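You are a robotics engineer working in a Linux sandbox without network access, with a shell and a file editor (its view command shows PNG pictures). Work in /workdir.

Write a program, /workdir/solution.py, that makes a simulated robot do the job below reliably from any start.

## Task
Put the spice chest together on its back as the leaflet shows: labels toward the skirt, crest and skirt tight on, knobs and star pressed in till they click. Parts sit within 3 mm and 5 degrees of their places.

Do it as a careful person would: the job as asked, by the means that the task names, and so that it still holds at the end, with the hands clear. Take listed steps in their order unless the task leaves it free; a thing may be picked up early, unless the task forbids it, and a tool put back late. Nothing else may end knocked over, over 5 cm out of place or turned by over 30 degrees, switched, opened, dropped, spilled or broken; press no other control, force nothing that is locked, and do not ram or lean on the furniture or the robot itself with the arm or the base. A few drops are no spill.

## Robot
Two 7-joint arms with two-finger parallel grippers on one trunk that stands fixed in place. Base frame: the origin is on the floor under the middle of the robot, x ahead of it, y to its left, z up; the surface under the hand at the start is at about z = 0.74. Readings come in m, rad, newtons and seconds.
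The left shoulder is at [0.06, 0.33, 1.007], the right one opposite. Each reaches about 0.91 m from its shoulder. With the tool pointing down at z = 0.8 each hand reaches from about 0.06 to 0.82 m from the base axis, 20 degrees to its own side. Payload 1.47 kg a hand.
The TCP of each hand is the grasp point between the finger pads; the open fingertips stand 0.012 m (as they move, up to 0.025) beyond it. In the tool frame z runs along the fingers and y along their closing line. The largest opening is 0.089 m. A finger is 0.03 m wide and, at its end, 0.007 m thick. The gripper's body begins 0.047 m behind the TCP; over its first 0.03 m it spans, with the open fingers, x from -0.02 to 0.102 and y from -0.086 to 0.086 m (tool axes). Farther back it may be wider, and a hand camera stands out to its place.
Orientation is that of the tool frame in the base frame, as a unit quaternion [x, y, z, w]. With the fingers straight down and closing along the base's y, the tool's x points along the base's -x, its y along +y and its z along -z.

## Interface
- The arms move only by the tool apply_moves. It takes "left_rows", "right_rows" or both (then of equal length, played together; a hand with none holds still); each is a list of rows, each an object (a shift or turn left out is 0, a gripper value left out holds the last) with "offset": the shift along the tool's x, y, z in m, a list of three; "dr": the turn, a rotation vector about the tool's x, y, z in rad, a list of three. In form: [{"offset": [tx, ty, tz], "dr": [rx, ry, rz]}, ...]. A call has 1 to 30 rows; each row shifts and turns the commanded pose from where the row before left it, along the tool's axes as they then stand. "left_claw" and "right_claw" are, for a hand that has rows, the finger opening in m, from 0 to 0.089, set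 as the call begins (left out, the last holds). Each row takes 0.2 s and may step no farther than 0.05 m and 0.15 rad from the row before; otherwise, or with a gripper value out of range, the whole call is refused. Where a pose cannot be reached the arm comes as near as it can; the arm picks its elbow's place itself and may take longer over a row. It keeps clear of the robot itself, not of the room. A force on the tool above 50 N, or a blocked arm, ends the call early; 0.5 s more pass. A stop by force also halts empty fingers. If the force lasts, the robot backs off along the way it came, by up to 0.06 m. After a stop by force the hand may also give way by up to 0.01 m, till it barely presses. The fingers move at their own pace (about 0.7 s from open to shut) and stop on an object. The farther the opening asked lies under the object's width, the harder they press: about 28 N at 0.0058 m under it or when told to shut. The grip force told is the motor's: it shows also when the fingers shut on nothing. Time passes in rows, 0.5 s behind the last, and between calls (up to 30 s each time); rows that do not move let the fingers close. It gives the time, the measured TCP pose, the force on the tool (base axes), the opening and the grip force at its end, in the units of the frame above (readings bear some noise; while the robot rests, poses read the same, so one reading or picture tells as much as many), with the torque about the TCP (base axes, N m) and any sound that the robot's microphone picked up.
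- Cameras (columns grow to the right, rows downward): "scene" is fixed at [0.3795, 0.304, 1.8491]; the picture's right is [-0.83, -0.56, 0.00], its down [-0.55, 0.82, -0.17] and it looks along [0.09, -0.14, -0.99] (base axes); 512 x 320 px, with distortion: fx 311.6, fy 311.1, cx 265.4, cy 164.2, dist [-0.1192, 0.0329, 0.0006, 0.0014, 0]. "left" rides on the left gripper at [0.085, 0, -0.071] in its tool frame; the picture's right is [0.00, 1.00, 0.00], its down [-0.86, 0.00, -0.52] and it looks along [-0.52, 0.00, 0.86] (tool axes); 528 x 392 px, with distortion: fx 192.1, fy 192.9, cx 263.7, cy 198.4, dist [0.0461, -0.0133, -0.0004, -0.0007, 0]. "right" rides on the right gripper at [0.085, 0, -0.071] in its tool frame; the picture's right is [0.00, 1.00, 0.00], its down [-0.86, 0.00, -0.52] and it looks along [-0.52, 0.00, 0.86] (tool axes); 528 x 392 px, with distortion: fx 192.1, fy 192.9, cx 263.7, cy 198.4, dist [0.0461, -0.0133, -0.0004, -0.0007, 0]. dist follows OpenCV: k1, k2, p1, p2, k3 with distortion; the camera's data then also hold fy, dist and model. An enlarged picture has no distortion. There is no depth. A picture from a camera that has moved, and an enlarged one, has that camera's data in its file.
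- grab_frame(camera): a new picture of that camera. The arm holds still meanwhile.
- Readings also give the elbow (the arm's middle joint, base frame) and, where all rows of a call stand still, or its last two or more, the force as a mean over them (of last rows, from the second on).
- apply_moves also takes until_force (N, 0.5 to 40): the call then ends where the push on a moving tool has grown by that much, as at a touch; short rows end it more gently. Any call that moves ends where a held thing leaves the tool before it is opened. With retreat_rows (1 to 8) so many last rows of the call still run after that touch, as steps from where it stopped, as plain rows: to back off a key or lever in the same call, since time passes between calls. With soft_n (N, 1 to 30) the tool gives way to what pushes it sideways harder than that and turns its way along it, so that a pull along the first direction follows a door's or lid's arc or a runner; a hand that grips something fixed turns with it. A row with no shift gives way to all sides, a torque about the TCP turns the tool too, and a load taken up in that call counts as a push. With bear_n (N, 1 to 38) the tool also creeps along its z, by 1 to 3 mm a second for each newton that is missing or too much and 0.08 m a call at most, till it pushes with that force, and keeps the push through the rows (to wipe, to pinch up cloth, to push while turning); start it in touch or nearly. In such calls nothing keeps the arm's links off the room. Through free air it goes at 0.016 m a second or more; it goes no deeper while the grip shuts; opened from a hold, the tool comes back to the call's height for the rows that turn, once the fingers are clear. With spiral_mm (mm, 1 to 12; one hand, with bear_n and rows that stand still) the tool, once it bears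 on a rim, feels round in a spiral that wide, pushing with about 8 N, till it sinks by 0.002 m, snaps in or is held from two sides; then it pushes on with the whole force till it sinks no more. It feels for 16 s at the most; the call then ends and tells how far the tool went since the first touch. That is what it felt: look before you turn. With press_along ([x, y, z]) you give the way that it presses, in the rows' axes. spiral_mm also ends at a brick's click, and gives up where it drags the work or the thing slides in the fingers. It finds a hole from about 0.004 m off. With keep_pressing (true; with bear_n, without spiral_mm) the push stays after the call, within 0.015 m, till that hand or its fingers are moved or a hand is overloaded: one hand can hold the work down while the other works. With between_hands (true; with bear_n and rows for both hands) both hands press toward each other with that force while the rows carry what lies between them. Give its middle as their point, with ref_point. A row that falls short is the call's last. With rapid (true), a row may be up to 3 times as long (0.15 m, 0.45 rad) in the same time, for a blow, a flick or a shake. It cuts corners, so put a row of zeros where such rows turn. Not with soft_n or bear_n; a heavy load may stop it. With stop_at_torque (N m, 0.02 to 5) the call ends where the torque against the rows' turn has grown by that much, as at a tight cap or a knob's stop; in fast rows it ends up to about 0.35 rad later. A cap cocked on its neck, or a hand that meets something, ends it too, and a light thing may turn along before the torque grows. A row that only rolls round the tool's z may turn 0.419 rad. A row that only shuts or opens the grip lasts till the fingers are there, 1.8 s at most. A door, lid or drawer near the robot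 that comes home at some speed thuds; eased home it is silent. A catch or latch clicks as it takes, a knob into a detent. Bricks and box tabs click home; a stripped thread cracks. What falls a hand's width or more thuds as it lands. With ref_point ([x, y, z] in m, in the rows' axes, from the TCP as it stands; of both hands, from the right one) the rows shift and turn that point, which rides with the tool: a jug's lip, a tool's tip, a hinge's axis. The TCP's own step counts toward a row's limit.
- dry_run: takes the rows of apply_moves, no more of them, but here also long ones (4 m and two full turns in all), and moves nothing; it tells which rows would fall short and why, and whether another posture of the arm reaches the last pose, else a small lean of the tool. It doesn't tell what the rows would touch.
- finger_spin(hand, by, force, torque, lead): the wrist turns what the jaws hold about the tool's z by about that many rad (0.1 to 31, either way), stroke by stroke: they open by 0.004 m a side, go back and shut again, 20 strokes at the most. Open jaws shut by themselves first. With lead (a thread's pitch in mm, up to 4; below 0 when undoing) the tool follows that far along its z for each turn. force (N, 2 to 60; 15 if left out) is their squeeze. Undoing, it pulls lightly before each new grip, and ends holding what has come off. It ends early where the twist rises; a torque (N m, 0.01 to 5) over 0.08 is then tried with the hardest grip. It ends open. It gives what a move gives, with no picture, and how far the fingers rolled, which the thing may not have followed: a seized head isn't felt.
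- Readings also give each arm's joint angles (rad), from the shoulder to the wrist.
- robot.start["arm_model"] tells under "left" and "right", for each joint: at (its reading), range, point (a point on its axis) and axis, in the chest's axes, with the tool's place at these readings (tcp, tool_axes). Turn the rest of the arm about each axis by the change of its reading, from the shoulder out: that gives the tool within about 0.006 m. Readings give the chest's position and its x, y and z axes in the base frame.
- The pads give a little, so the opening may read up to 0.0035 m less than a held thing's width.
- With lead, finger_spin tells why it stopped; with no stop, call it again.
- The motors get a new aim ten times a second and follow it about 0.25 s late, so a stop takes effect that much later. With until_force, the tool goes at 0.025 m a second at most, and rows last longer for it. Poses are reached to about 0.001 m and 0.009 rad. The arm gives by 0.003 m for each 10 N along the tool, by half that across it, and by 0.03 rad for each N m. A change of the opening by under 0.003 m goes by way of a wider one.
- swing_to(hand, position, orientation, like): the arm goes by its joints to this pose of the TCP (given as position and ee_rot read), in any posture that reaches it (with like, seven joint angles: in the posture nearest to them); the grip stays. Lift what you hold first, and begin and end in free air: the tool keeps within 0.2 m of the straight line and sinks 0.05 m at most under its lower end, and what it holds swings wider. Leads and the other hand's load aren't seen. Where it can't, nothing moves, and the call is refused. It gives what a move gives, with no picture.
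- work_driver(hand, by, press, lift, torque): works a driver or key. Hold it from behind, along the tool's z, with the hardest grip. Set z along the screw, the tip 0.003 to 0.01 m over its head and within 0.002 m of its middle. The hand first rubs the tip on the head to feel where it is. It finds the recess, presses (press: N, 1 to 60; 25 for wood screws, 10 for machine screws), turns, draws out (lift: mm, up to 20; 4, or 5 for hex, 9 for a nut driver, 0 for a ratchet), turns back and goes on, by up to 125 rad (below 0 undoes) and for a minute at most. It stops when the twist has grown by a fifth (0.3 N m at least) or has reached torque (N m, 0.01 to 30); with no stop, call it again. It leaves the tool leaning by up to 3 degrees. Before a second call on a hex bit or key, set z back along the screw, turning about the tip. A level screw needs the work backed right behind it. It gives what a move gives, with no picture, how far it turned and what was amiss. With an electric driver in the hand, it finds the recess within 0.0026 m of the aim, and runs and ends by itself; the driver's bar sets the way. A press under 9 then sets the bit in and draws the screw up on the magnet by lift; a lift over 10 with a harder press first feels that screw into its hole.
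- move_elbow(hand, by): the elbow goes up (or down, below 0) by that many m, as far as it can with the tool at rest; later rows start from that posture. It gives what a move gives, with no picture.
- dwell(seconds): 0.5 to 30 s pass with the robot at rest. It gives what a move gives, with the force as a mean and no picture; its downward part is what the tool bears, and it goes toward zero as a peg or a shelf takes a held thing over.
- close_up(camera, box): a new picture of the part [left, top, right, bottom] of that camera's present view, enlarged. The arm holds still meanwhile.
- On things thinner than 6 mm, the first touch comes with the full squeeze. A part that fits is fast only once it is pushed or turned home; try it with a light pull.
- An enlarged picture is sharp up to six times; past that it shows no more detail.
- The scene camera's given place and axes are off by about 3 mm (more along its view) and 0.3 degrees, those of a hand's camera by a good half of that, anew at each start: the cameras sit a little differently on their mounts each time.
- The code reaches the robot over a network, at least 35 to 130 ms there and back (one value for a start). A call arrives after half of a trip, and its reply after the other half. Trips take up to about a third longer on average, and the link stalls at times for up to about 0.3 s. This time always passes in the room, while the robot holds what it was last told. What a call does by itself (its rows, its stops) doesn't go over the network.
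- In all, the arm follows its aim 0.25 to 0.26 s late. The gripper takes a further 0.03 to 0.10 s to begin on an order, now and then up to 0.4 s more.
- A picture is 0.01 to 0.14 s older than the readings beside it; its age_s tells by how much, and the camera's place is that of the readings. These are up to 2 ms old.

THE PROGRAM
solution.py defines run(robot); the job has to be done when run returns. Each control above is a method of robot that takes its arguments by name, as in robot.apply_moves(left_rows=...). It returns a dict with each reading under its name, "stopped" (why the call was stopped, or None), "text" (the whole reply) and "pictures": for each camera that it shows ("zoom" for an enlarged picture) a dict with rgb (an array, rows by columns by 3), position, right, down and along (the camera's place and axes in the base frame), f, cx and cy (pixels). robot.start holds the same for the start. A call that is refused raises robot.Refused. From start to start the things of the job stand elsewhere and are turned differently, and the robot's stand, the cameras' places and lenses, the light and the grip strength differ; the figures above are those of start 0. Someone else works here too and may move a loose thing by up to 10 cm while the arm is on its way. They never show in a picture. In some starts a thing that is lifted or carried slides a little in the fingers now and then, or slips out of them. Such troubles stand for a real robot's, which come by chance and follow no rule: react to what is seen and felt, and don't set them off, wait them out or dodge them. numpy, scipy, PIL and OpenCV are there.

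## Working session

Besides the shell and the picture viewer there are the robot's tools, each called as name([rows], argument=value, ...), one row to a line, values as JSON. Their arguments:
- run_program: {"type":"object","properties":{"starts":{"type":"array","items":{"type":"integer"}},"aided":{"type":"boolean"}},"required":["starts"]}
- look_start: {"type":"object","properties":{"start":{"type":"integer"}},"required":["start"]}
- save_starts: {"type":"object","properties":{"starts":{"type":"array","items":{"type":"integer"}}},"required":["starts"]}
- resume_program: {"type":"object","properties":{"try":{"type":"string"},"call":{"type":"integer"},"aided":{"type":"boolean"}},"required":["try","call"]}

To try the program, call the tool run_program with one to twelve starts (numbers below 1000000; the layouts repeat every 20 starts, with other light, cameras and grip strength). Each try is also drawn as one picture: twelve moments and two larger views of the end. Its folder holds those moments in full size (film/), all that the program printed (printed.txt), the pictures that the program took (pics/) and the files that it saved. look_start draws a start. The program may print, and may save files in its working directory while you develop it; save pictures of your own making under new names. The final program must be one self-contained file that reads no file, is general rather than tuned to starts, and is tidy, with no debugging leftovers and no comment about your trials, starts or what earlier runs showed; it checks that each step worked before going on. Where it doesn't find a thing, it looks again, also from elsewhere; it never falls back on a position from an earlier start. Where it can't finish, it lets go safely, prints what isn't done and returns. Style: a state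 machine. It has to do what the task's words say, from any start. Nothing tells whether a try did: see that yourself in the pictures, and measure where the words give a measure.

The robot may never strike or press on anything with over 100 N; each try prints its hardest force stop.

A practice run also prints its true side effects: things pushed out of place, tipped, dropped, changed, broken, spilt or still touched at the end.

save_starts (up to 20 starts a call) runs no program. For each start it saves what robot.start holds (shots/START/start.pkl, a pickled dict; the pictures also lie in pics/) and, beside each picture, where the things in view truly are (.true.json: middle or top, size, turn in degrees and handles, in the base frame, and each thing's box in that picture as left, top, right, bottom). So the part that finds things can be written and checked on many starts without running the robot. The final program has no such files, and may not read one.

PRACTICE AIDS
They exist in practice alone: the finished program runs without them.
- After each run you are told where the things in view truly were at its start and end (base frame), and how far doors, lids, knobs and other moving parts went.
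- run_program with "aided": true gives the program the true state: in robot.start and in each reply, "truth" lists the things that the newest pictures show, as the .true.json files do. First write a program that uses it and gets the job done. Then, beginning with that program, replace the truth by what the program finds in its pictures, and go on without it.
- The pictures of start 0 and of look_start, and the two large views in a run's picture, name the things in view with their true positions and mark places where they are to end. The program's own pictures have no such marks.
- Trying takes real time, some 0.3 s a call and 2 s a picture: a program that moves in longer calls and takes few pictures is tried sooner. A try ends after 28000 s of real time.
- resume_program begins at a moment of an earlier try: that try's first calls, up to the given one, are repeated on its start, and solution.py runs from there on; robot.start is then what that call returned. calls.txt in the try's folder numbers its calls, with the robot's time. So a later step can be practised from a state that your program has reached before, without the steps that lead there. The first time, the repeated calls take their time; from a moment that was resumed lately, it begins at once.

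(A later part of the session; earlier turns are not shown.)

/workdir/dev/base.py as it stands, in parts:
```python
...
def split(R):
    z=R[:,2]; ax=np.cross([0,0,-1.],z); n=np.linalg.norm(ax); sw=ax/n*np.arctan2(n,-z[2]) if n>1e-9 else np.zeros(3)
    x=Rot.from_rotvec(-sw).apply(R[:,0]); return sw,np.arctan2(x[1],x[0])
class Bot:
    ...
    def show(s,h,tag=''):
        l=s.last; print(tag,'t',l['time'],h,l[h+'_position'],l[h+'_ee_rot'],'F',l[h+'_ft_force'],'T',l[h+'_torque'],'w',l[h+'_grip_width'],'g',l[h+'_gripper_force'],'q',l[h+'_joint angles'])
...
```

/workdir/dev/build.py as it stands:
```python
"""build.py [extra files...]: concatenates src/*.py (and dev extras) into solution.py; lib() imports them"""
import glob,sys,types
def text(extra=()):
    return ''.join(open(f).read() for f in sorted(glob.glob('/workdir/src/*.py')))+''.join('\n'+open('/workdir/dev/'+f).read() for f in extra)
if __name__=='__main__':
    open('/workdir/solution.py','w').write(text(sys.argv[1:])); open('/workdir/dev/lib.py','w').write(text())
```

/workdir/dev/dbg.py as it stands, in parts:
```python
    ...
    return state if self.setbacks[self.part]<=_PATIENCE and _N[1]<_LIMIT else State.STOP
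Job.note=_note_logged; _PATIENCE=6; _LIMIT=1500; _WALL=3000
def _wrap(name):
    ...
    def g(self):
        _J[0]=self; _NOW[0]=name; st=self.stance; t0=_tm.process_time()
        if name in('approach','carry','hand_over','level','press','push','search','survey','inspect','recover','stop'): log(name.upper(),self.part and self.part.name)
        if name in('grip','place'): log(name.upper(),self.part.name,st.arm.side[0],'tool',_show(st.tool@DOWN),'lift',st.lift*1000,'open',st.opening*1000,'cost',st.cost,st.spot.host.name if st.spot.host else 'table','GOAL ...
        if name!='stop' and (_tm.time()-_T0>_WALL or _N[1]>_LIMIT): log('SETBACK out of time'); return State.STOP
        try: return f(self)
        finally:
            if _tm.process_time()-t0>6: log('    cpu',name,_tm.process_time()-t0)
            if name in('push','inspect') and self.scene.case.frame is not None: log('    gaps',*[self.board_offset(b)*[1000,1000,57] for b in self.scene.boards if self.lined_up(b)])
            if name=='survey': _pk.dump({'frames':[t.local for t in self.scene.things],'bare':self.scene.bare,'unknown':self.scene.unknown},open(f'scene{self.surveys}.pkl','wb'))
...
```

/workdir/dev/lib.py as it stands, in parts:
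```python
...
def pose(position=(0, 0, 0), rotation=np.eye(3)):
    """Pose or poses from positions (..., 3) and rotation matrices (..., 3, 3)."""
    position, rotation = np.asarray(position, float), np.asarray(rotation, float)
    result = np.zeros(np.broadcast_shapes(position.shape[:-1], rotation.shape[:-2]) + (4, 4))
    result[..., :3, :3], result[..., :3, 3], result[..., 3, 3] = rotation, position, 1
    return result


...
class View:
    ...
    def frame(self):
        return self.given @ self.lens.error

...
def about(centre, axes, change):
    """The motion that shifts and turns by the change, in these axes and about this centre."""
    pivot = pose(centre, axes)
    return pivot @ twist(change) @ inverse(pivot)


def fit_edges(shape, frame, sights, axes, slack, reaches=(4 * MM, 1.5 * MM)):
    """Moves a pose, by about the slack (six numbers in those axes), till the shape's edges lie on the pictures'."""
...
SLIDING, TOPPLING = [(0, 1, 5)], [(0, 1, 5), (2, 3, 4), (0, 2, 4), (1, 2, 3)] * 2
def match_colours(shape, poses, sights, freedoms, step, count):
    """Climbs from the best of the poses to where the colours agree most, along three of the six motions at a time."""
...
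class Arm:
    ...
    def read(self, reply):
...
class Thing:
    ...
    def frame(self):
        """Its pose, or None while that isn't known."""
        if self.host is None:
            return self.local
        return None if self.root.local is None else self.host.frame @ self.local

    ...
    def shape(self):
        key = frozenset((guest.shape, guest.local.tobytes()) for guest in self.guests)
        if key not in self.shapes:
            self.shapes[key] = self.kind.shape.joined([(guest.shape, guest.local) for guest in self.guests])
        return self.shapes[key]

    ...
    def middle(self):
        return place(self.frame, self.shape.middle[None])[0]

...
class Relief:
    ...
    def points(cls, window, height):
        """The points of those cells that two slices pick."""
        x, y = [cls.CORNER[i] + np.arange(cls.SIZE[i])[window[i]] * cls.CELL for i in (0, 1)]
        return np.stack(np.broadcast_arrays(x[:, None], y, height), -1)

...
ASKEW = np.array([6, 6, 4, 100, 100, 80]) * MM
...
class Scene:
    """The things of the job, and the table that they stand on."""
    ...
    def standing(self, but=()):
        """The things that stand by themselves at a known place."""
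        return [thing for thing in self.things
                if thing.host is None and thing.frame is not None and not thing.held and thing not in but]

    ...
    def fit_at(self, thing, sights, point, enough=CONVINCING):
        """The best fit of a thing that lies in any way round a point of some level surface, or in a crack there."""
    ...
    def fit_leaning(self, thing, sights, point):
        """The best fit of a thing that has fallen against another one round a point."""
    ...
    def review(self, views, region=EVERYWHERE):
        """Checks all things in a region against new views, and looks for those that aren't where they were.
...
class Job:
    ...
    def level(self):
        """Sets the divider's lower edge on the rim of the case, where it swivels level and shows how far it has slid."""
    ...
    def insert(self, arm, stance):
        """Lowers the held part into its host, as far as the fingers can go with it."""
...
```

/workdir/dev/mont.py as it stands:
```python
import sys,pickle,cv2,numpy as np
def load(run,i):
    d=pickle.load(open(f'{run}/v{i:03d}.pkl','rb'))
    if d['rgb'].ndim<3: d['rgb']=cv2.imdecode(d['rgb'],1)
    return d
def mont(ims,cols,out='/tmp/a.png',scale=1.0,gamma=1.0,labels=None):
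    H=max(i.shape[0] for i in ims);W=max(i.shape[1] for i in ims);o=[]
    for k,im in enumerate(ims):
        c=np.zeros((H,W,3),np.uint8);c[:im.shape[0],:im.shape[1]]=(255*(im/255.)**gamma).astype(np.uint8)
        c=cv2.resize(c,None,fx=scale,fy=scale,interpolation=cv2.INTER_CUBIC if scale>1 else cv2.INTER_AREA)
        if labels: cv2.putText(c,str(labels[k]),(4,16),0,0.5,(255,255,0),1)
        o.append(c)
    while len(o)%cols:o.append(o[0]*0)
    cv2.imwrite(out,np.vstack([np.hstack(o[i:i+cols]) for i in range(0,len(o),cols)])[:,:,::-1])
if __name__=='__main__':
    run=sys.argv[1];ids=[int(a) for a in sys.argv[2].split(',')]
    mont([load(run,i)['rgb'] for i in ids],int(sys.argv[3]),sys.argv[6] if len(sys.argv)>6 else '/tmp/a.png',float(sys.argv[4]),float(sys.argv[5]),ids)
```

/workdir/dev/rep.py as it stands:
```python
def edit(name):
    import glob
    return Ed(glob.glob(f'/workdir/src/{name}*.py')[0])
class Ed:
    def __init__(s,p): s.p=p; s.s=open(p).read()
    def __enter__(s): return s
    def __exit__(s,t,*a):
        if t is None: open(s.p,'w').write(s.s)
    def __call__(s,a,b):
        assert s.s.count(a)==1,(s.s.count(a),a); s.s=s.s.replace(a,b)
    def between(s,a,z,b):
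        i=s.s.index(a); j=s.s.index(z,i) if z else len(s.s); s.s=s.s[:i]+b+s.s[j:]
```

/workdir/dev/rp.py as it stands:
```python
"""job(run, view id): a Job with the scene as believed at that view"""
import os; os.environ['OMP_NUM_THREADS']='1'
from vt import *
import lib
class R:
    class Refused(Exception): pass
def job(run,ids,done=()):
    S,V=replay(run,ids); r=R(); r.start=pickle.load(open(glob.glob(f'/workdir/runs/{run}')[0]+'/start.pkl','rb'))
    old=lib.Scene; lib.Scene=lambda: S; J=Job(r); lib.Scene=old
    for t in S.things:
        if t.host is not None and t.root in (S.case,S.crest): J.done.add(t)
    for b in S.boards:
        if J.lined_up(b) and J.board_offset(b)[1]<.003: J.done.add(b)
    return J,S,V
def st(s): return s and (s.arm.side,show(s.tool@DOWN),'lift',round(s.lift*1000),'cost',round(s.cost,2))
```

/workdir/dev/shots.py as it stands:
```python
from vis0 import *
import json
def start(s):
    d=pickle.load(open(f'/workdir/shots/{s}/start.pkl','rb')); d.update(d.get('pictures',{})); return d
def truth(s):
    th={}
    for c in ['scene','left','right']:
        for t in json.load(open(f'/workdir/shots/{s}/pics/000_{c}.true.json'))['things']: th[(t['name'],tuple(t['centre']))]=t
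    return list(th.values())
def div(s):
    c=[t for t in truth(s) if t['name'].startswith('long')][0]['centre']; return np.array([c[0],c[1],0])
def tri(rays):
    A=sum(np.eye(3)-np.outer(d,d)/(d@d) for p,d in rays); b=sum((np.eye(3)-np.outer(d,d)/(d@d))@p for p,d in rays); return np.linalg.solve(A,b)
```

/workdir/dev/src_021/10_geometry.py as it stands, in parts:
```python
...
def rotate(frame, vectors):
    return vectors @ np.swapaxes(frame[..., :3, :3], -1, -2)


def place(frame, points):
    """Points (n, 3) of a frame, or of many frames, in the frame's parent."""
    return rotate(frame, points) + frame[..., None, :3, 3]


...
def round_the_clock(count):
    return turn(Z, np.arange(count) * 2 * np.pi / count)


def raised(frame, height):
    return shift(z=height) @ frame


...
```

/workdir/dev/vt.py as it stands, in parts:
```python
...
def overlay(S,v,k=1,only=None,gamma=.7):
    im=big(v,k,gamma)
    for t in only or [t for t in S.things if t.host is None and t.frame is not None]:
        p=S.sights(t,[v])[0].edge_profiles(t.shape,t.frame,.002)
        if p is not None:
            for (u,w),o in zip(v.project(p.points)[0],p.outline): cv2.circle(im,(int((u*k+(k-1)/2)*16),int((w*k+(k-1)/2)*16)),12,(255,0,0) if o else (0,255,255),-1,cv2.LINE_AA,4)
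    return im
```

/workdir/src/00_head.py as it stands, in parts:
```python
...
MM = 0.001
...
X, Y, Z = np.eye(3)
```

```bash
cd /workdir && sed -n 325,382p src/80_job.py; cat src/40_vision.py
```

```text
    def over_the_top(self):
        """How far the hand has to rise from its grip to have the fingertips above the part."""
        tips = place(self.stance.tool, Hand.at(self.stance.grip.width).finger_points)
        return self.part.corners[:, 2].max() - tips[:, 2].min()

    def in_position(self, arm):
        distance, angle = apart(self.hover(), arm.aim)
        return self.stance.arm is arm and distance < 0.02 and angle < 0.35

    def look_again(self, state):
        """The picture has changed the plan: the hand goes where the new one begins."""
        self.looks += 1
        return state if self.looks % 4 else self.note('the plan keeps changing', state)

    def approach(self):
        scene, part, arm = self.scene, self.part, self.stance.arm
        self.pilot.travel(arm, self.hover(), self.stance.opening)
        view = arm.look(part.root.corners + np.array([[[-0.015]], [[0.015]]]))
        if part.host:
            if state := self.misses(part.root, [view]):
                return state
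            with part.by_itself():
                fit = scene.refit(part, [view])
            if not (fit and fit.good):
                return self.lost(part, 'it is not where it was')
            part.put(inverse(part.host.frame) @ fit.frame, part.host)
        elif not scene.identify(part, [view]):
            return self.lost(part, 'it is not where it was')
        if not self.plan():
            return self.note('there is no way to move it as it lies', State.CHOOSE)
        return State.GRIP if self.in_position(arm) else self.look_again(State.APPROACH)

    def grip(self):
        part, stance, arm = self.part, self.stance, self.stance.arm
        above = arm.reachable(raised(stance.tool, self.over_the_top() + 5 * MM))[0]
        blocked = arm.feel([above, stance.tool], 5, claw=stance.opening)
        if not blocked or arm.tool[2, 3] < stance.tool[2, 3] + 2 * MM:
            arm.grip(0)
        if not arm.feels(stance.grip.width):
            self.planner.shunned[stance.grip, arm] = self.planner.shunned.get((stance.grip, arm), 0) + 0.2
            arm.grip(stance.opening)
            raise Setback('the fingers met something on the way' if blocked else 'the fingers did not close on it')
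        miss = (inverse(stance.tool) @ arm.tool)[:3, 3] * (1, 0, 1)
        self.done.discard(part)
        self.pressed.discard(part)
        arm.take(part, Grip(stance.grip.tool @ pose(miss), stance.grip.width))
        self.crooked = False
        arm.glide(stance.spot.way_out(0.022) @ arm.aim, 0.04)
        self.moves[part] += 1
        return State.CARRY if self.moves[part] < 7 else self.note('it has been moved too often', State.CARRY)

    def see_hold(self, arm):
        """Checks that the part is still held, and notes how it sits in the fingers."""
        if not arm.feels(arm.hold.width):
            raise Setback('it is no longer held as it was')
        fit = self.scene.fit_in_hand(self.part, arm.look(self.part.corners + np.array([[[-0.01]], [[0.01]]])), arm.tool)
        if fit.good:


# ---------------------------------------------------------------------------------------------
# Vision
# ---------------------------------------------------------------------------------------------

TONE_LOW, TONE_STEP, TONE_BINS = np.array([-2.2, -0.5, -1.5]), np.array([0.1, 0.03, 0.035]), (32, 62, 62)


def colour_table():
    """For each bin of tones: how well it agrees with each colour of the palette, from -1 to 1."""
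    tones = TONE_LOW + (np.indices(TONE_BINS).reshape(3, -1).T + 0.5) * TONE_STEP
    distance = np.stack([norm((tones - mean) / spread) for mean, spread in PALETTE.values()], -1)
    nearest = np.minimum(distance.min(-1, keepdims=True), 3.5)
    agreement = np.clip(1 - (distance - nearest) / 1.2, -1, 1)
    return np.c_[agreement, np.zeros(len(tones))].astype(np.float32)


AGREEMENT = colour_table()


def tones_of(rgb):
    mix = np.array([[1 / 3, 1 / 3, 1 / 3], [1, -1, 0], [0, -1, 1]], np.float32)
    return cv2.transform(np.log(rgb.astype(np.float32) + 6), mix)


def sample(image, pixels):
    """Interpolated values of an image at pixels (n, m, 2)."""
    return cv2.remap(image, np.float32(pixels), None, cv2.INTER_LINEAR, borderMode=cv2.BORDER_REPLICATE)


@dataclass(eq=False)
class Lens:
    """What is learnt about a camera: how it really sits on its mount, and how it sees the table top."""
    error: np.ndarray = field(default_factory=lambda: np.eye(4))
    table: np.ndarray = field(default_factory=lambda: np.array([4.7, -0.17, 0.09]))


class View:
    """One picture with its camera, and the hands and their loads as they stood at the time."""

    COARSE = 4

    def __init__(self, picture, lens):
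        self.rgb, self.lens = picture['rgb'], lens
        self.hands, self.loads = [], {}
        axes = np.c_[picture['right'], picture['down'], picture['along']]
        self.given = pose(picture['position'], Rotation.from_matrix(axes).as_matrix())
        self.focal = np.array([picture['f'], picture.get('fy', picture['f'])])
        self.centre = np.array([picture['cx'], picture['cy']])
        self.distortion = np.array(picture.get('dist', np.zeros(5)), float)
        self.size = np.array(self.rgb.shape[1::-1])
        self.cache = {}

    @property
    def frame(self):
        return self.given @ self.lens.error

    def remember(self, key, make):
        if key not in self.cache:
            self.cache[key] = make()
        return self.cache[key]

    def project(self, points):
        """Pixels of points, and which of them lie in the picture."""
        frame = self.frame
        local = (points - frame[:3, 3]) @ frame[:3, :3]
        depth = np.maximum(local[..., 2], 1e-3)
        x, y = np.clip(local[..., 0] / depth, -1.6, 1.6), np.clip(local[..., 1] / depth, -1.6, 1.6)
        if self.distortion.any():
            k1, k2, p1, p2, k3 = self.distortion
            r = x * x + y * y
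            gain = 1 + r * (k1 + r * (k2 + r * k3)) + 2 * (p1 * y + p2 * x)
            x, y = x * gain + p2 * r, y * gain + p1 * r
        u, v = x * self.focal[0] + self.centre[0], y * self.focal[1] + self.centre[1]
        inside = (local[..., 2] > 0.02) & (u > 1) & (v > 1) & (u < self.size[0] - 2) & (v < self.size[1] - 2)
        return np.stack([u, v], -1), inside

    def local_rays(self, pixels):
        matrix = np.array([[self.focal[0], 0, self.centre[0]], [0, self.focal[1], self.centre[1]], [0, 0, 1]])
        flat = cv2.undistortPoints(np.reshape(pixels, (-1, 1, 2)).astype(float), matrix, self.distortion)
        return unit(np.c_[flat[:, 0], np.ones(len(flat))]).reshape(np.shape(pixels)[:-1] + (3,))

    def grain(self, point):
        """The size of a pixel at that point."""
        return abs((point - self.frame[:3, 3]) @ self.frame[:3, 2]) / self.focal[0]

    def tones(self):
        return cv2.GaussianBlur(tones_of(self.rgb), (0, 0), 0.7)

    def table_tones(self, expected, tolerance):
        """The tones of those pixels that probably show the table top."""
        tones = tones_of(self.rgb[:self.size[1] * 3 // 4:5, ::5]).reshape(-1, 3)
        return tones[(np.abs(tones - expected) < (0.9, tolerance, tolerance)).all(-1)]

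    def bins(self):
        """Each pixel's row in the table of colours."""
        def make():
            table = self.table_tones(self.lens.table, 0.06)
            level = np.percentile(table[:, 0], 60) if len(table) > 400 else self.lens.table[0]
            reference = np.r_[np.clip(level, self.lens.table[0] - 0.2, self.lens.table[0] + 0.4), self.lens.table[1:]]
            index = ((self.tones() - np.float32(reference + TONE_LOW)) / np.float32(TONE_STEP)).astype(np.int32)
            return np.ravel_multi_index(np.moveaxis(index, -1, 0), TONE_BINS, mode='clip').astype(np.int32)
        return self.remember('bins', make)

    def layer(self, body, frame):
        """A coarse rendering of one body: its window in the picture, distances and colours."""
        def make():
            grid = np.stack(np.meshgrid(*[np.arange(0, n, self.COARSE) + 1.5 for n in self.size]), -1)
            rays = self.remember('rays', lambda: np.float32(self.local_rays(grid)))
            eye = inverse(frame) @ self.frame
            towards = (body.middle - eye[:3, 3]) @ eye[:3, :3]
            cone = np.sqrt(1 - (body.radius / norm(towards)) ** 2) if norm(towards) > body.radius else -1
            cells = np.flatnonzero(rays @ unit(towards) > cone)
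            hits = body.pierce(eye[:3, 3], rotate(eye, rays.reshape(-1, 3)[cells]))
            hits[hits < 0] = np.inf
            met = np.isfinite(hits).any(-1)
            return cells[met], hits[met].min(-1), body.tints[hits[met].argmin(-1)]
        return self.remember((body, (inverse(frame) @ self.frame).tobytes()), make)

    def backdrop(self, others):
        """Coarse pictures of the distance to, and the colour of, the robot and other known things."""
        shape = tuple(-(-self.size[::-1] // self.COARSE))
        distance, tint = np.full(shape, 9.0, np.float32), np.full(shape, -1)
        for body, frame in self.hands + others:
            cells, near, colours = self.layer(body, frame)
            front = near < distance.flat[cells]
            distance.flat[cells[front]], tint.flat[cells[front]] = near[front], colours[front]
        return cv2.erode(distance, np.ones((3, 3), np.uint8)), tint


class Edges(NamedTuple):
    """Points on a shape's edges, and for each the edges that a picture shows near to it."""
    points: np.ndarray
    across: np.ndarray          # the way across the edge
    offsets: np.ndarray         # distances along that way
    strength: np.ndarray        # how clear an edge lies at each distance
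    outline: np.ndarray         # whether the point is on an outline
    grain: np.ndarray           # the size of a pixel there

    @classmethod
    def join(cls, many):
        return cls(*map(np.concatenate, zip(*many)))

    def motions(self, centre, axes):
        """How each point moves across its edge with shifts along, and turns about, axes through a centre."""
        return np.c_[self.across @ axes, np.cross(self.points - centre, self.across) @ axes]

    def settle(self, motions, reach, slack, change):
        """The step of some numbers, which should stay within about the slack, that brings the points onto edges.

        Also tells how well each point then lies on one. The numbers have already moved by the change.
        """
        finest, step = np.maximum(0.3 * MM, 0.55 * self.grain), np.zeros(len(slack))
        for share in (0.7, 0.5, 0.35, 0.25, 0.15, 0.1, 0.1):
            miss = self.offsets - (motions @ step)[:, None]
            pull = self.strength * np.exp(-0.5 * (miss / np.maximum(share * reach, finest)[:, None]) ** 2)
            mass = pull.sum(-1) + 1e-9
            weight = mass / (mass + 0.3) * np.where(self.outline, 1, 0.5) / (3 * finest) ** 2
            step += np.linalg.solve(motions.T @ (weight[:, None] * motions) + np.diag(slack ** -2.0),
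                                    motions.T @ (weight * np.sum(pull * miss, -1) / mass) - (change + step) / slack ** 2)
        return step, np.max(self.strength * np.exp(-0.5 * (miss / (1.6 * finest[:, None])) ** 2), -1)


class Sight:
    """A view as it is used to find one thing among known others."""

    def __init__(self, view, others):
        self.view, self.eye = view, view.frame[:3, 3]
        self.distance, self.tint = view.backdrop(others)

    def lookup(self, points):
        """For points: pixel rows and columns, whether they can be seen, and the colour known behind."""
        pixels, inside = self.view.project(points)
        column, row = np.moveaxis(np.where(inside[..., None], pixels + 0.5, 0).astype(int), -1, 0)
        cell = row // View.COARSE, column // View.COARSE
        return row, column, inside & (norm(points - self.eye) < self.distance[cell] + 4 * MM), self.tint[cell]

    def agreement(self, points, tints):
        """How well the colours at points agree with those given, and where that says anything."""
        row, column, seen, behind = self.lookup(points)
        telling = seen & (behind != tints)
        return AGREEMENT[self.view.bins()[row, column], tints] * telling, telling

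    def coverage(self, shape, poses):
        """For each pose, roughly: the agreeing less the disagreeing share of the surface."""
        eyes = place(inverse(poses), self.eye[None])
        faces, tints = shape.faces[::3], shape.face_tints[::3]
        facing = np.maximum(np.sum(unit(eyes - shape.middle) * faces[:, 1], -1), 0)
        return np.average(self.agreement(place(poses, faces[:, 0]), tints)[0], -1, facing + 1e-6)

    def visible_edges(self, shape, frame):
        """The edge samples that the shape doesn't hide itself, and which of all are on an outline."""
        eye = place(inverse(frame), self.eye[None])[0]
        point, tangent, first, second = np.swapaxes(shape.edges, 0, 1)
        outline = np.sum((eye - point) * first, -1) * np.sum((eye - point) * second, -1) < 0
        chosen = np.flatnonzero((outline | shape.sharp) & (norm(np.cross(unit(eye - point), tangent)) > 0.3))
        return chosen[shape.shows(point[chosen], eye)], outline

    def probes(self, shape, frame):
        """Points of the shape that should show a colour (weight over 0) and points round it that should not."""
        eye = place(inverse(frame), self.eye[None])[0]
        facing = np.sum(unit(eye - shape.faces[:, 0]) * shape.faces[:, 1], -1)
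        faces = np.flatnonzero(facing > 0.1)
        faces = faces[shape.shows(shape.faces[faces, 0], eye)]
        edges, outline = self.visible_edges(shape, frame)
        edges = edges[outline[edges]][::2]
        point, tangent, first, second = np.swapaxes(shape.edges[edges], 0, 1)
        out = unit(np.cross(point - eye, tangent))
        out *= np.sign(np.sum(out * (first + second), -1, keepdims=True)) * (1.2 * MM + 0.02 * shape.radius)
        rim = np.isinf(shape.pierce(eye, point + out - eye)).all(-1)
        band = np.full(rim.sum(), 0.5 / max(rim.sum(), 1))
        return (np.concatenate([shape.faces[faces, 0], (point - out)[rim], (point + out)[rim]]),
                np.concatenate([shape.face_tints[faces], shape.edge_tints[edges][rim], shape.edge_tints[edges][rim]]),
                np.concatenate([facing[faces] / facing[faces].sum(), band, -band]))

    def colour_match(self, shape, frame):
        """The agreeing less the disagreeing share of the visible surface, and the share that tells anything."""
        points, tints, weights = self.probes(shape, frame)
        agreement, telling = self.agreement(place(frame, points), tints)
        return agreement @ np.maximum(weights, 0) / 1.5, telling @ np.maximum(weights, 0) / 1.5

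    def edge_profiles(self, shape, frame, reach):
        """The shape's visible edges with what the picture shows across them; None if there are hardly any."""
        chosen, outline = self.visible_edges(shape, frame)
        world, tangent = place(frame, shape.edges[:, 0]), shape.edges[:, 1]
        chosen = chosen[self.lookup(world[chosen])[2]]
        if len(chosen) < 6:
            return None
        world, tangent = world[chosen], rotate(frame, tangent[chosen])
        across = unit(np.cross(world - self.eye, tangent))
        grain = max(self.view.grain(world.mean(0)), reach / 14)
        offsets = np.linspace(-1, 1, 41) * (reach + 2 * grain)
        line = world[:, None] + offsets[:, None] * across[:, None]
        tones = self.view.remember('tones', self.view.tones)
        profile = np.mean([sample(tones, self.view.project(line + s * grain * tangent[:, None])[0])
                           for s in (-0.8, 0.8)], 0)
        width = 0.6 * grain / (offsets[1] - offsets[0])
        slope = ndimage.gaussian_filter1d(profile, width, axis=1, order=1, mode='nearest') * 3.5 * width
        step = norm(slope * (1, 1.6, 1.6))
        peak = (step >= ndimage.maximum_filter1d(step, 3, axis=1)) & (np.abs(offsets) < offsets[-1] - grain)
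        strength = peak * step ** 2 / (step ** 2 + 0.07 ** 2)
        rise, bend = np.gradient(step, axis=1), np.diff(step, 2, axis=1, prepend=0, append=0)
        fine = np.clip(-rise / np.minimum(bend, -1e-6), -0.5, 0.5) * (offsets[1] - offsets[0])
        return Edges(world, across, offsets + fine, strength, outline[chosen], np.full(len(chosen), grain))


@dataclass
class Fit:
    """A pose, with how well the pictures bear it out."""
    frame: np.ndarray
    outline: float = 0.0        # the share of its edges that were found
    colour: float = 0.0         # the agreement of its colours
    pinned: float = 0.0         # the share of its edges found, counting those that fix the pose

    @property
    def merit(self):
        return self.outline + 0.4 * self.colour

    @property
    def good(self):
        return self.outline > 0.5 and self.colour > -0.15 and self.merit > 0.73

    @property
    def sure(self):
        """Good enough for a thing that wasn't expected there."""
        return self.outline > 0.55 and self.colour > 0.2 and self.merit > 0.78


CONVINCING = 0.97


def about(centre, axes, change):
    """The motion that shifts and turns by the change, in these axes and about this centre."""
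    pivot = pose(centre, axes)
    return pivot @ twist(change) @ inverse(pivot)


def fit_edges(shape, frame, sights, axes, slack, reaches=(4 * MM, 1.5 * MM)):
    """Moves a pose, by about the slack (six numbers in those axes), till the shape's edges lie on the pictures'."""
    start, change = frame, np.zeros(6)
    centre = place(start, shape.middle[None])[0]
    for reach in reaches:
        profiles = [found for found in (sight.edge_profiles(shape, frame, reach) for sight in sights) if found]
        if not profiles:
            return Fit(start)
        edges = Edges.join(profiles)
        motions = edges.motions(centre, axes)
        step, found = edges.settle(motions, reach, slack, change)
        change += step
        frame = about(centre, axes, change) @ start
    agreeing, telling = np.sum([sight.colour_match(shape, frame) for sight in sights], 0)
    return Fit(frame, np.average(found, weights=np.where(edges.outline, 1, 0.3)), agreeing / (telling + 0.05),
               np.average(found, weights=norm(motions * slack) ** 2))


def distinct(shape, poses, scores, count, spacing):
    """The best of the poses, leaving out those that bring the shape near to where a better one has it."""
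    marks = place(poses, shape.middle + shape.radius * np.array([X, Y, Z, -X]) * 0.7)
    chosen, scores = [], scores.copy()
    while len(chosen) < count and np.isfinite(scores.max()):
        chosen.append(scores.argmax())
        scores[norm(marks - marks[chosen[-1]]).max(-1) < spacing] = -np.inf
    return poses[chosen]


SLIDING, TOPPLING = [(0, 1, 5)], [(0, 1, 5), (2, 3, 4), (0, 2, 4), (1, 2, 3)] * 2


def match_colours(shape, poses, sights, freedoms, step, count):
    """Climbs from the best of the poses to where the colours agree most, along three of the six motions at a time."""
    moves = np.array(list(itertools.product((0, -1, 1), repeat=3))) @ np.eye(6)[np.array(freedoms)]
    moves[..., 3:] /= shape.radius
    steps = step * 0.65 ** np.arange(max(2, np.log(0.9 * MM / step) / np.log(0.65)))
    rough = np.sum([sight.coverage(shape, poses) for sight in sights], 0)
    peaks, heights = [], []
    for frame in distinct(shape, poses, rough, 2 * count, 1.5 * step):
        for i, (size, move) in enumerate(itertools.product(steps, moves)):
            if i % 3 == 0:
                probes = [sight.probes(shape, frame) for sight in sights]
            tried = about(place(frame, shape.middle[None])[0], np.eye(3), move * size) @ frame
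            scores = np.sum([sight.agreement(place(tried, points), tints)[0] @ weights
                             for sight, (points, tints, weights) in zip(sights, probes)], 0)
            frame = tried[scores.argmax()]
        peaks.append(frame)
        heights.append(scores.max())
    return distinct(shape, np.array(peaks), np.array(heights), count, 3 * MM)
```

```bash
cd /workdir && cat dev/vt.py; cd dev; (time python mock.py 3) 2>&1 | tail -15
```

```text
from lib import *
import pickle,time,glob,cv2
from mont import load,mont
from shots import start,truth,div
HB={}
def hand_body(w):
    k=round(w,3)
    if k not in HB: HB[k]=Body(finger_solids(k)+palm_solids())
    return HB[k]
def views_of(run,ids,lens):
    V=[]
    for i in ids:
        d=load(run,i); s=d['state']; rb=[(hand_body(s[h+'_grip_width']),pose(s[h+'_position'],Rotation.from_quat(s[h+'_ee_rot']).as_matrix())) for h in ('left','right')]
        v=View(d,lens[d['cam']]); v.hands=rb; v.truth=d.get('truth'); v.id=i; v.cam=d['cam']; V.append(v)
    return V
def draw(im,view,shape,frame,others=(),col=(255,0,0),k=1):
    p=Sight(view,list(others)).edge_profiles(shape,frame,.002)
    if p is None: return im
    uv,ins=view.project(p.points)
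    for (u,v),o in zip(uv,p.outline): cv2.circle(im,(int((u*k+(k-1)/2)*16),int((v*k+(k-1)/2)*16)),14,col if o else (0,255,255),-1,cv2.LINE_AA,4)
    return im
def big(view,k=1,gamma=0.7):
    im=(255*(view.rgb/255.)**gamma).astype(np.uint8)
    return cv2.resize(im,None,fx=k,fy=k,interpolation=cv2.INTER_CUBIC)
PAINT=np.array([(90,140,190),(20,20,20),(220,160,80),(255,0,0),(255,255,0),(0,200,0),(0,0,255),(255,240,200),(120,60,20),(255,255,255),(255,0,255)],np.uint8)
def classes(view):
    a=AGREEMENT[view.bins()][...,:-1]; c=a.argmax(-1); c[a.max(-1)<0.2]=len(PAINT)-1; return PAINT[c]
def learn(lens,V):
    for h in lens:
        for tol in (0.15,0.08,0.05):
            lens[h].table=np.median(np.concatenate([v.table_tones(lens[h].table,tol) for v in V if v.cam==h]),0)
CREST=[(0,55.5),(5,55),(10,53.7),(20,49),(40,35),(50,29),(60,25),(68,24),(80,26.3),(102.6,31.2)]
SKIRT=[(0,32.7),(5,31.3),(15,24.5),(20,22),(27,21),(40,22.3),(60,26.5),(80,32),(92,34.3),(102.6,35)]
def true_pose(t):
    n=t['name']; T=shift(t['centre'][0],t['centre'][1],TABLE)@turn(Z,t['yaw']*DEG)
    if 'divider' in n: T=raised(T,.008)
    if 'crest' in n: T=T@shift(y=-.0228)
    if 'skirt' in n: T=T@shift(y=-.0125)
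    return T

def run_dir(n): return {0:'/workdir/runs/013_start0',14:'/workdir/runs/008_start14'}.get(n,f'/workdir/runs/014_start{n}')
def survey(run):
    import os
    lens={'left':Lens(),'right':Lens()}; V=views_of(run,range(1,11),lens)
    f=run+'/lens.pkl'
    if os.path.exists(f):
        for h,(e,t) in pickle.load(open(f,'rb')).items(): lens[h].error,lens[h].table=e,t
    else:
        for h in lens: calibrate(lens[h],[v for v in V if v.cam==h])
        pickle.dump({h:(l.error,l.table) for h,l in lens.items()},open(f,'wb'))
    return V,lens
def show(T): return np.r_[T[:3,3]*1000,np.arctan2(T[1,0],T[0,0])/DEG,lean(T)/DEG].round(1).tolist()

def plan_view(S,marks=()):
    """top view: x up, y left"""
    H=S.heights(); im=np.full(H.shape+(3,),40,np.uint8); im[S.bare]=(110,130,150)
    im[...,0]=np.where(S.unknown>TABLE+.01,np.clip(60+(S.unknown-TABLE)*600,0,255),im[...,0])
    m=H>TABLE; im[m]=cv2.applyColorMap(np.uint8(np.clip((H-TABLE)/.09*255,0,255)),cv2.COLORMAP_JET)[m][:,::-1]
    for sh in ((.06,.33),(.06,-.33)):
        r,c=Relief.cells(np.array(sh)); cv2.circle(im,(int(c),int(r)),360,(255,255,255),1)
    for p in marks:
        r,c=Relief.cells(np.array(p)); cv2.circle(im,(int(c),int(r)),3,(255,0,255),-1)
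    return np.ascontiguousarray(im[60:500,130:790][::-1,::-1])

def replay(run,ids):
    """Scene as believed at the last of these views, and the views"""
    run=glob.glob(f'/workdir/runs/{run}')[0] if not run.startswith('/') else run
    S=Scene(); d=pickle.load(open(run+'/scene1.pkl','rb')); S.bare,S.unknown=d['bare'],d['unknown']; S.off_table=Relief.inside(Relief.inside(~S.bare)>.03)
    V=[]
    for i in ids:
        d=load(run,i); v=View(d,Lens(*d['lens'])); s=d['state']; v.id=i; v.truth=d['truth']
        v.tools={h:pose(s[h+'_position'],Rotation.from_quat(s[h+'_ee_rot']).as_matrix()) for h in('left','right')}; v.tool=v.tools[d['cam']]
        v.hands=[(Hand.at(s[h+'_grip_width']),v.tools[h]) for h in('left','right')]; V.append(v)
        v.loads={t:l for t,(l,h,held) in zip(S.things,d['things']) if held}
    for t,(l,h,held) in zip(S.things,d['things']): t.put(l,None if h is None else S.things[h]); t.held=held
    return S,V
def overlay(S,v,k=1,only=None,gamma=.7):
    im=big(v,k,gamma)
    for t in only or [t for t in S.things if t.host is None and t.frame is not None]:
        p=S.sights(t,[v])[0].edge_profiles(t.shape,t.frame,.002)
        if p is not None:
            for (u,w),o in zip(v.project(p.points)[0],p.outline): cv2.circle(im,(int((u*k+(k-1)/2)*16),int((w*k+(k-1)/2)*16)),12,(255,0,0) if o else (0,255,255),-1,cv2.LINE_AA,4)
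    return im
The spice chest is put together.
3 time 721 calls 322 pics 126 cpu {'CHOOSE': 4, 'APPROACH': 5, 'CARRY': 5, 'PLACE': 2, 'PUSH': 2, 'PRESS': 4}
   case:l long:l short:l^22 short:l^22 skirt:l crest:l green:l^7 blue:l^8 <15>red:r15^23 cream:r^8 <30>yellow:r30^26 brown:r^20 star:l knob:l <15>knob:r15 knob:r knob:r <15>knob:l15 <15>knob:r15

real	0m26.007s
user	0m25.515s
sys	0m0.296s
```

```bash
cd /workdir/dev && cat > /tmp/t9.py <<'E'
import sys; sys.path.insert(0,'/workdir/dev')
from rp import *
import re
cases=[('022_start51',[46,47],'green',(644,329)),('022_start53',None,'crest',(468,388)),('022_start49',[21,22],'short',(639,270)),('022_start40',[16,17],'long',(674,444)),('022_start45',[42,43],'short',(660,470)),('022_start50',[21,22],'short',(560,530)),('021_start41',[19,20],'long',(680,420)),('022_start43',None,'long',(560,250))]
fa,fl=Scene.fit_at,Scene.fit_leaning
def w(f,tag):
    def g(self,thing,sights,point,**k):
        r=f(self,thing,sights,point,**k); print('   ',tag,thing.name,(point*1000).round(),show(r.frame@pose(thing.shape.middle)),round(r.outline,2),round(r.colour,2),round(r.merit,2)); return r
    return g
Scene.fit_at=w(fa,'at'); Scene.fit_leaning=w(fl,'lean')
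for run,ids,name,xy in [cases[int(a)] for a in sys.argv[1].split(',')]:
    if ids is None:
        L=open(f'/workdir/runs/{run}/log.txt').read().split('HOOK drop')[0]; n=int(re.findall(r' v (\d+)',L)[-1]); ids=[n+1,n+2]
    J,S,V=job(run,ids); t=[t for t in S.things if name in t.name and t.frame is None][0]; t.handled=True; t0=time.process_time()
    before=S.standing(); S.review(V,np.r_[xy,0]*MM+np.array([[-.17],[.17]]))
    tr=[(x['centre'],x['yaw'],x.get('tilt')) for x in V[-1].truth if name in x['name']]
    print(run,t.frame is not None and show(t.frame@pose(t.shape.middle)),tr,'lost',[x.name for x in before if x.frame is None],round(time.process_time()-t0))
    cv2.imwrite('/tmp/a.png',np.hstack([cv2.resize(overlay(S,v),(800,594)) for v in V])[...,::-1])
E
python /tmp/t9.py 4,0,5
```

```text
    at short divider [622. 492. 740.] [625.1, 473.3, 743.1, -89.5, 90.0] 0.64 0.92 1.01
    lean short divider [622. 492. 740.] [619.9, 473.2, 744.9, -89.9, 116.4] 0.5 0.87 0.85
    lean short divider [610. 636. 740.] [580.1, 668.4, 759.3, -74.6, 63.9] 0.36 0.92 0.73
    lean short divider [754. 516. 748.] [714.8, 472.0, 748.9, 178.9, 95.1] 0.69 0.12 0.74
    lean short divider [574. 336. 801.] [607.7, 306.3, 841.7, 2.7, 69.3] 0.67 0.33 0.8
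022_start45 [627.3, 473.1, 750.0, -89.4, 90.0] [([0.626, 0.473, 0.747], -89.0, 99), ([0.71, 0.485, 0.776], -90.0, 0)] lost [] 6
    at green drawer [644. 338. 802.] [643.0, 332.7, 837.5, 37.8, 3.4] 0.64 0.88 0.99
    lean green drawer [644. 338. 802.] [643.0, 332.7, 837.5, 37.9, 3.4] 0.64 0.88 0.99
    lean green drawer [644. 328. 746.] [643.0, 332.7, 837.5, 37.9, 3.4] 0.64 0.88 0.99
    lean green drawer [554. 278. 746.] [578.6, 294.7, 719.0, -33.4, 162.6] 0.56 -0.28 0.45
022_start51 [643.0, 332.7, 837.5, 37.9, 3.4] [([0.643, 0.331, 0.836], 38.0, 0)] lost [] 7
    at short divider [522. 552. 740.] [517.6, 533.9, 743.1, -97.7, 90.0] 0.68 0.88 1.03
    at short divider [522. 696. 740.] [495.6, 714.6, 743.0, 90.3, 90.0] 0.62 0.79 0.93
    at short divider [642. 564. 749.] [596.7, 544.2, 776.9, 160.2, 0.0] 0.3 0.78 0.61
    lean short divider [522. 552. 740.] [522.3, 533.6, 763.1, -87.0, 24.0] 0.42 0.78 0.73
    lean short divider [522. 696. 740.] [519.5, 688.0, 788.2, 105.8, 144.1] 0.51 0.94 0.88
    lean short divider [642. 564. 749.] [613.4, 546.8, 753.0, -179.9, 92.4] 0.65 0.13 0.71
022_start50 [495.6, 714.6, 743.0, 90.3, 90.0] [([0.519, 0.534, 0.752], -98.0, 69), ([0.61, 0.535, 0.776], -90.0, 0)] lost [] 5
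```

View /tmp/a.png

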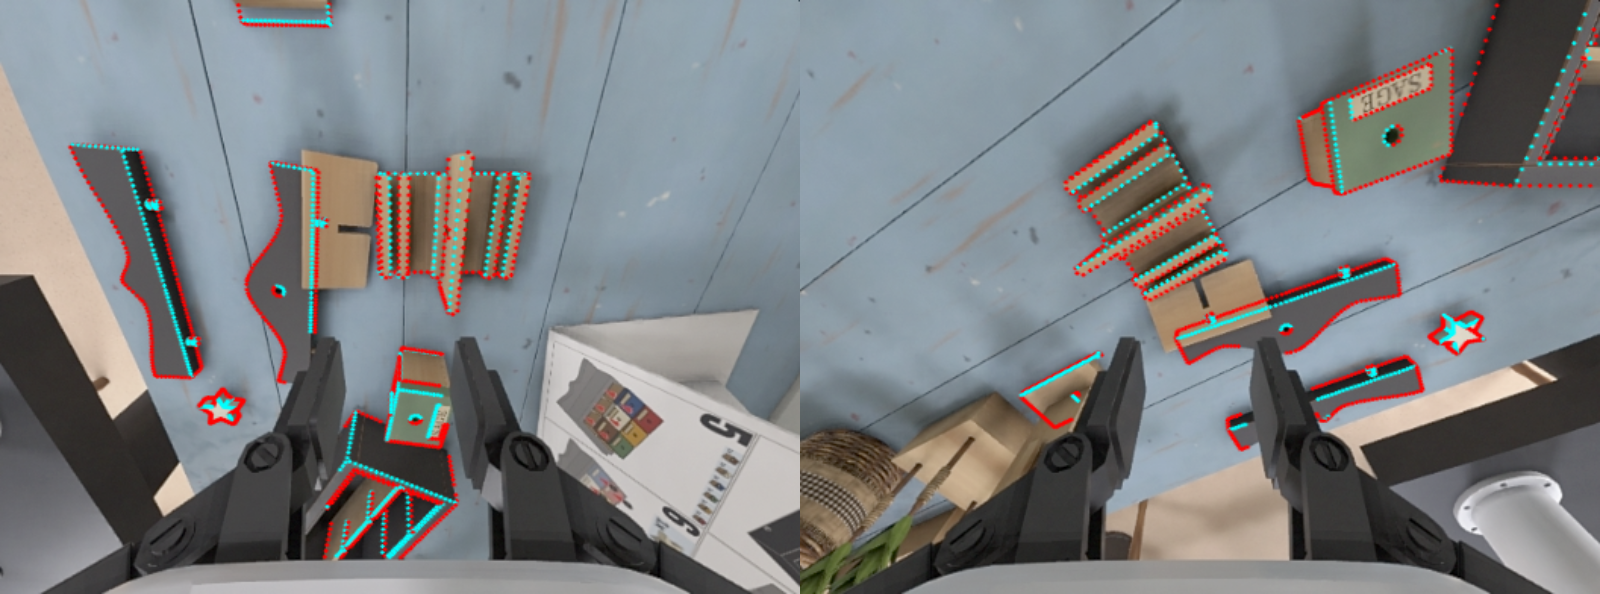

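```bash
cd /workdir/dev && cat > /tmp/e1.py <<'E'
import sys; sys.path.insert(0,'/workdir/dev')
from rep import edit
with edit('60') as r:
    r('''    def fit_leaning(self, thing, sights, point):
        """The best fit of a thing that has fallen against another one round a point."""
''','''    def fit_leaning(self, thing, sights, point, level):
        """The best fit of a thing that has fallen against another one round a point, given its best level pose there."""
''')
    r('''        fits = [fit_edges(shape, frame, sights, np.eye(3), ASKEW, (4 * MM, 2.5 * MM, 1.5 * MM))
                for frame in match_colours(shape, poses, sights, TOPPLING, 0.7 * step, 4)]
''','''        tips = np.radians([10, 20, 30])[:, None, None] * rotate(round_the_clock(8), X[None])[:, 0]
        tipped = about(place(level, shape.middle[None])[0], np.eye(3), np.c_[0 * tips, tips].reshape(-1, 6)) @ level
        tipped = raised(tipped, point[2] - place(tipped, shape.corners)[..., 2].min(-1))
        fits = [fit_edges(shape, frame, sights, np.eye(3), ASKEW, (4 * MM, 2.5 * MM, 1.5 * MM))
                for frame in [*tipped, *match_colours(shape, poses, sights, TOPPLING, 0.7 * step, 4)]]
''')
    r('''        for point in points:
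            fits += filter(outside_others, [self.fit_at(first, sights, point)])
''','''        levels = []
        for point in points:
            levels.append(self.fit_at(first, sights, point))
            fits += filter(outside_others, levels[-1:])
''')
    r('''            leaning = filter(outside_others, [self.fit_leaning(first, sights, point) for point in points[:4]])
            fits += [fit for fit in leaning if''','''            leaning = [self.fit_leaning(first, sights, point, level.frame) for point, level in zip(points[:4], levels)]
            fits += [fit for fit in filter(outside_others, leaning) if''')
E
python /tmp/e1.py; grep -n "def raised" -A8 ../src/10_geometry.py; cd ..; python dev/build.py; cd dev; python /tmp/t9.py 4,0,5,2,3,6,7
```

```text
76:def raised(frame, height):
77-    return shift(z=height) @ frame
78-
79-
80-def apart(a, b):
81-    """Distance and angle between poses."""
82-    trace = np.einsum('...ij,...ij->...', a[..., :3, :3], b[..., :3, :3])
83-    return norm(a[..., :3, 3] - b[..., :3, 3]), np.arccos(np.clip((trace - 1) / 2, -1, 1))
84-
    at short divider [622. 492. 740.] [625.1, 473.3, 743.1, -89.5, 90.0] 0.64 0.92 1.01Traceback (most recent call last):
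  File "/tmp/t9.py", line 15, in <module>
    before=S.standing(); S.review(V,np.r_[xy,0]*MM+np.array([[-.17],[.17]]))
                         ~~~~~~~~^^^^^^^^^^^^^^^^^^^^^^^^^^^^^^^^^^^^^^^^^^^
  File "/workdir/dev/lib.py", line 1476, in review
    self.hunt_lost(views, region, [thing for thing in self.things if not thing.handled])
    ~~~~~~~~~~~~~~^^^^^^^^^^^^^^^^^^^^^^^^^^^^^^^^^^^^^^^^^^^^^^^^^^^^^^^^^^^^^^^^^^^^^^
  File "/workdir/dev/lib.py", line 1423, in hunt_lost
    self.hunt(list(group), views, region)
    ~~~~~~~~~^^^^^^^^^^^^^^^^^^^^^^^^^^^^
  File "/workdir/dev/lib.py", line 1410, in hunt
    leaning = [self.fit_leaning(first, sights, point, level.frame) for point, level in zip(points[:4], levels)]
               ~~~~~~~~~~~~~~~~^^^^^^^^^^^^^^^^^^^^^^^^^^^^^^^^^^^
TypeError: w.<locals>.g() takes 4 positional arguments but 5 were given
```

```bash
cd /workdir/dev && sed -i 's/point,\*\*k)/point,*a,**k)/g' /tmp/t9.py && python /tmp/t9.py 4,0,5,2,3,6,7,1 | cut -c1-170
```

```text
    at short divider [622. 492. 740.] [625.1, 473.3, 743.1, -89.5, 90.0] 0.64 0.92 1.01
    lean short divider [622. 492. 740.] [625.5, 473.2, 748.6, -89.3, 100.0] 0.88 0.91 1.24
022_start45 [625.5, 473.2, 748.6, -89.3, 100.0] [([0.626, 0.473, 0.747], -89.0, 99), ([0.71, 0.485, 0.776], -90.0, 0)] lost [] 3
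    at green drawer [644. 338. 802.] [643.0, 332.7, 837.5, 37.8, 3.4] 0.64 0.88 0.99
    lean green drawer [644. 338. 802.] [643.0, 332.7, 837.5, 37.9, 3.4] 0.64 0.88 0.99
022_start51 [643.0, 332.7, 837.5, 37.9, 3.4] [([0.643, 0.331, 0.836], 38.0, 0)] lost [] 4
    at short divider [522. 552. 740.] [517.6, 533.9, 743.1, -97.7, 90.0] 0.68 0.88 1.03
    at short divider [522. 696. 740.] [495.6, 714.6, 743.0, 90.3, 90.0] 0.62 0.79 0.93
    at short divider [642. 564. 749.] [596.7, 544.2, 776.9, 160.2, 0.0] 0.3 0.78 0.61
    lean short divider [522. 552. 740.] [518.9, 533.8, 752.6, -97.9, 69.2] 0.95 0.93 1.32
    lean short divider [522. 696. 740.] [498.4, 715.0, 761.7, 96.2, 106.4] 0.72 0.85 1.06
    lean short divider [642. 564. 749.] [613.4, 546.8, 753.0, -179.9, 92.4] 0.65 0.13 0.71
022_start50 [519.0, 533.8, 752.6, -97.9, 69.2] [([0.519, 0.534, 0.752], -98.0, 69), ([0.61, 0.535, 0.776], -90.0, 0)] lost [] 6
    at short divider [600. 268. 802.] [604.2, 262.1, 804.9, -63.7, 90.0] 0.86 0.96 1.24
022_start49 [604.2, 262.1, 805.1, -63.7, 90.0] [([0.604, 0.262, 0.805], -64.0, 90), ([0.71, 0.485, 0.776], -90.0, 0)] lost [] 1
    at long divider [756. 478. 740.] [748.5, 442.0, 743.1, 75.7, 90.0] 0.89 0.94 1.26
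022_start40 [748.5, 442.0, 743.2, 75.7, 90.0] [([0.749, 0.442, 0.743], -104.0, 90)] lost [] 1
    at long divider [678. 394. 740.] [687.1, 430.8, 768.1, 65.0, 0.0] 0.55 0.79 0.87
    lean long divider [678. 394. 740.] [693.6, 428.7, 773.2, 64.4, 12.6] 0.9 0.89 1.26
021_start41 [693.6, 428.7, 773.2, 64.4, 12.6] [([0.694, 0.429, 0.772], -115.0, 13)] lost [] 3
    at long divider [546. 224. 803.] [546.4, 174.8, 830.9, 87.4, 0.0] 0.44 0.38 0.59
    at long divider [546. 140. 747.] [551.2, 177.1, 775.0, 85.4, 0.0] 0.38 0.76 0.68
    lean long divider [546. 224. 803.] [548.1, 183.4, 807.7, 87.5, 22.3] 0.8 0.94 1.18
    lean long divider [546. 140. 747.] [547.9, 182.8, 808.3, -92.5, 157.5] 0.78 0.94 1.16
022_start43 [548.1, 183.4, 807.7, 87.5, 22.3] [([0.548, 0.183, 0.807], -92.0, 23)] lost [] 5
    at crest [310. 278. 740.] [271.8, 261.4, 748.0, 56.3, 0.0] 0.3 0.82 0.63
    at crest [442. 362. 740.] [436.1, 347.8, 748.0, 168.4, 0.0] 0.4 0.36 0.54
    lean crest [310. 278. 740.] [274.6, 262.1, 795.6, 52.6, 32.6] 0.57 0.76 0.88
    lean crest [442. 362. 740.] [435.8, 360.6, 773.7, -10.9, 97.4] 0.75 0.92 1.12
022_start53 [435.8, 360.6, 773.6, -10.9, 97.4] [([0.436, 0.363, 0.773], 169.0, 90)] lost [] 3
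```

```bash
cd /workdir && sed -i "s/'hand_over','level','press'/'hand_over','level','nudge','press'/" dev/dbg.py && sed -i 's/_PATIENCE=6; _LIMIT=1500; _WALL=3000/_PATIENCE=8; _LIMIT=1800; _WALL=3300/' dev/dbg.py && python dev/build.py dbg.py tail.py && cp -r src dev/src_023 && cat dev/tail.py
```

```text
_run=run
def run(robot):
    import traceback
    try: _run(_Spy(robot))
    except Exception: log('CRASH',traceback.format_exc()); print('CRASH, see log')
    log('cpu',_tm.process_time(),'wall',_tm.time()-_T0)
```

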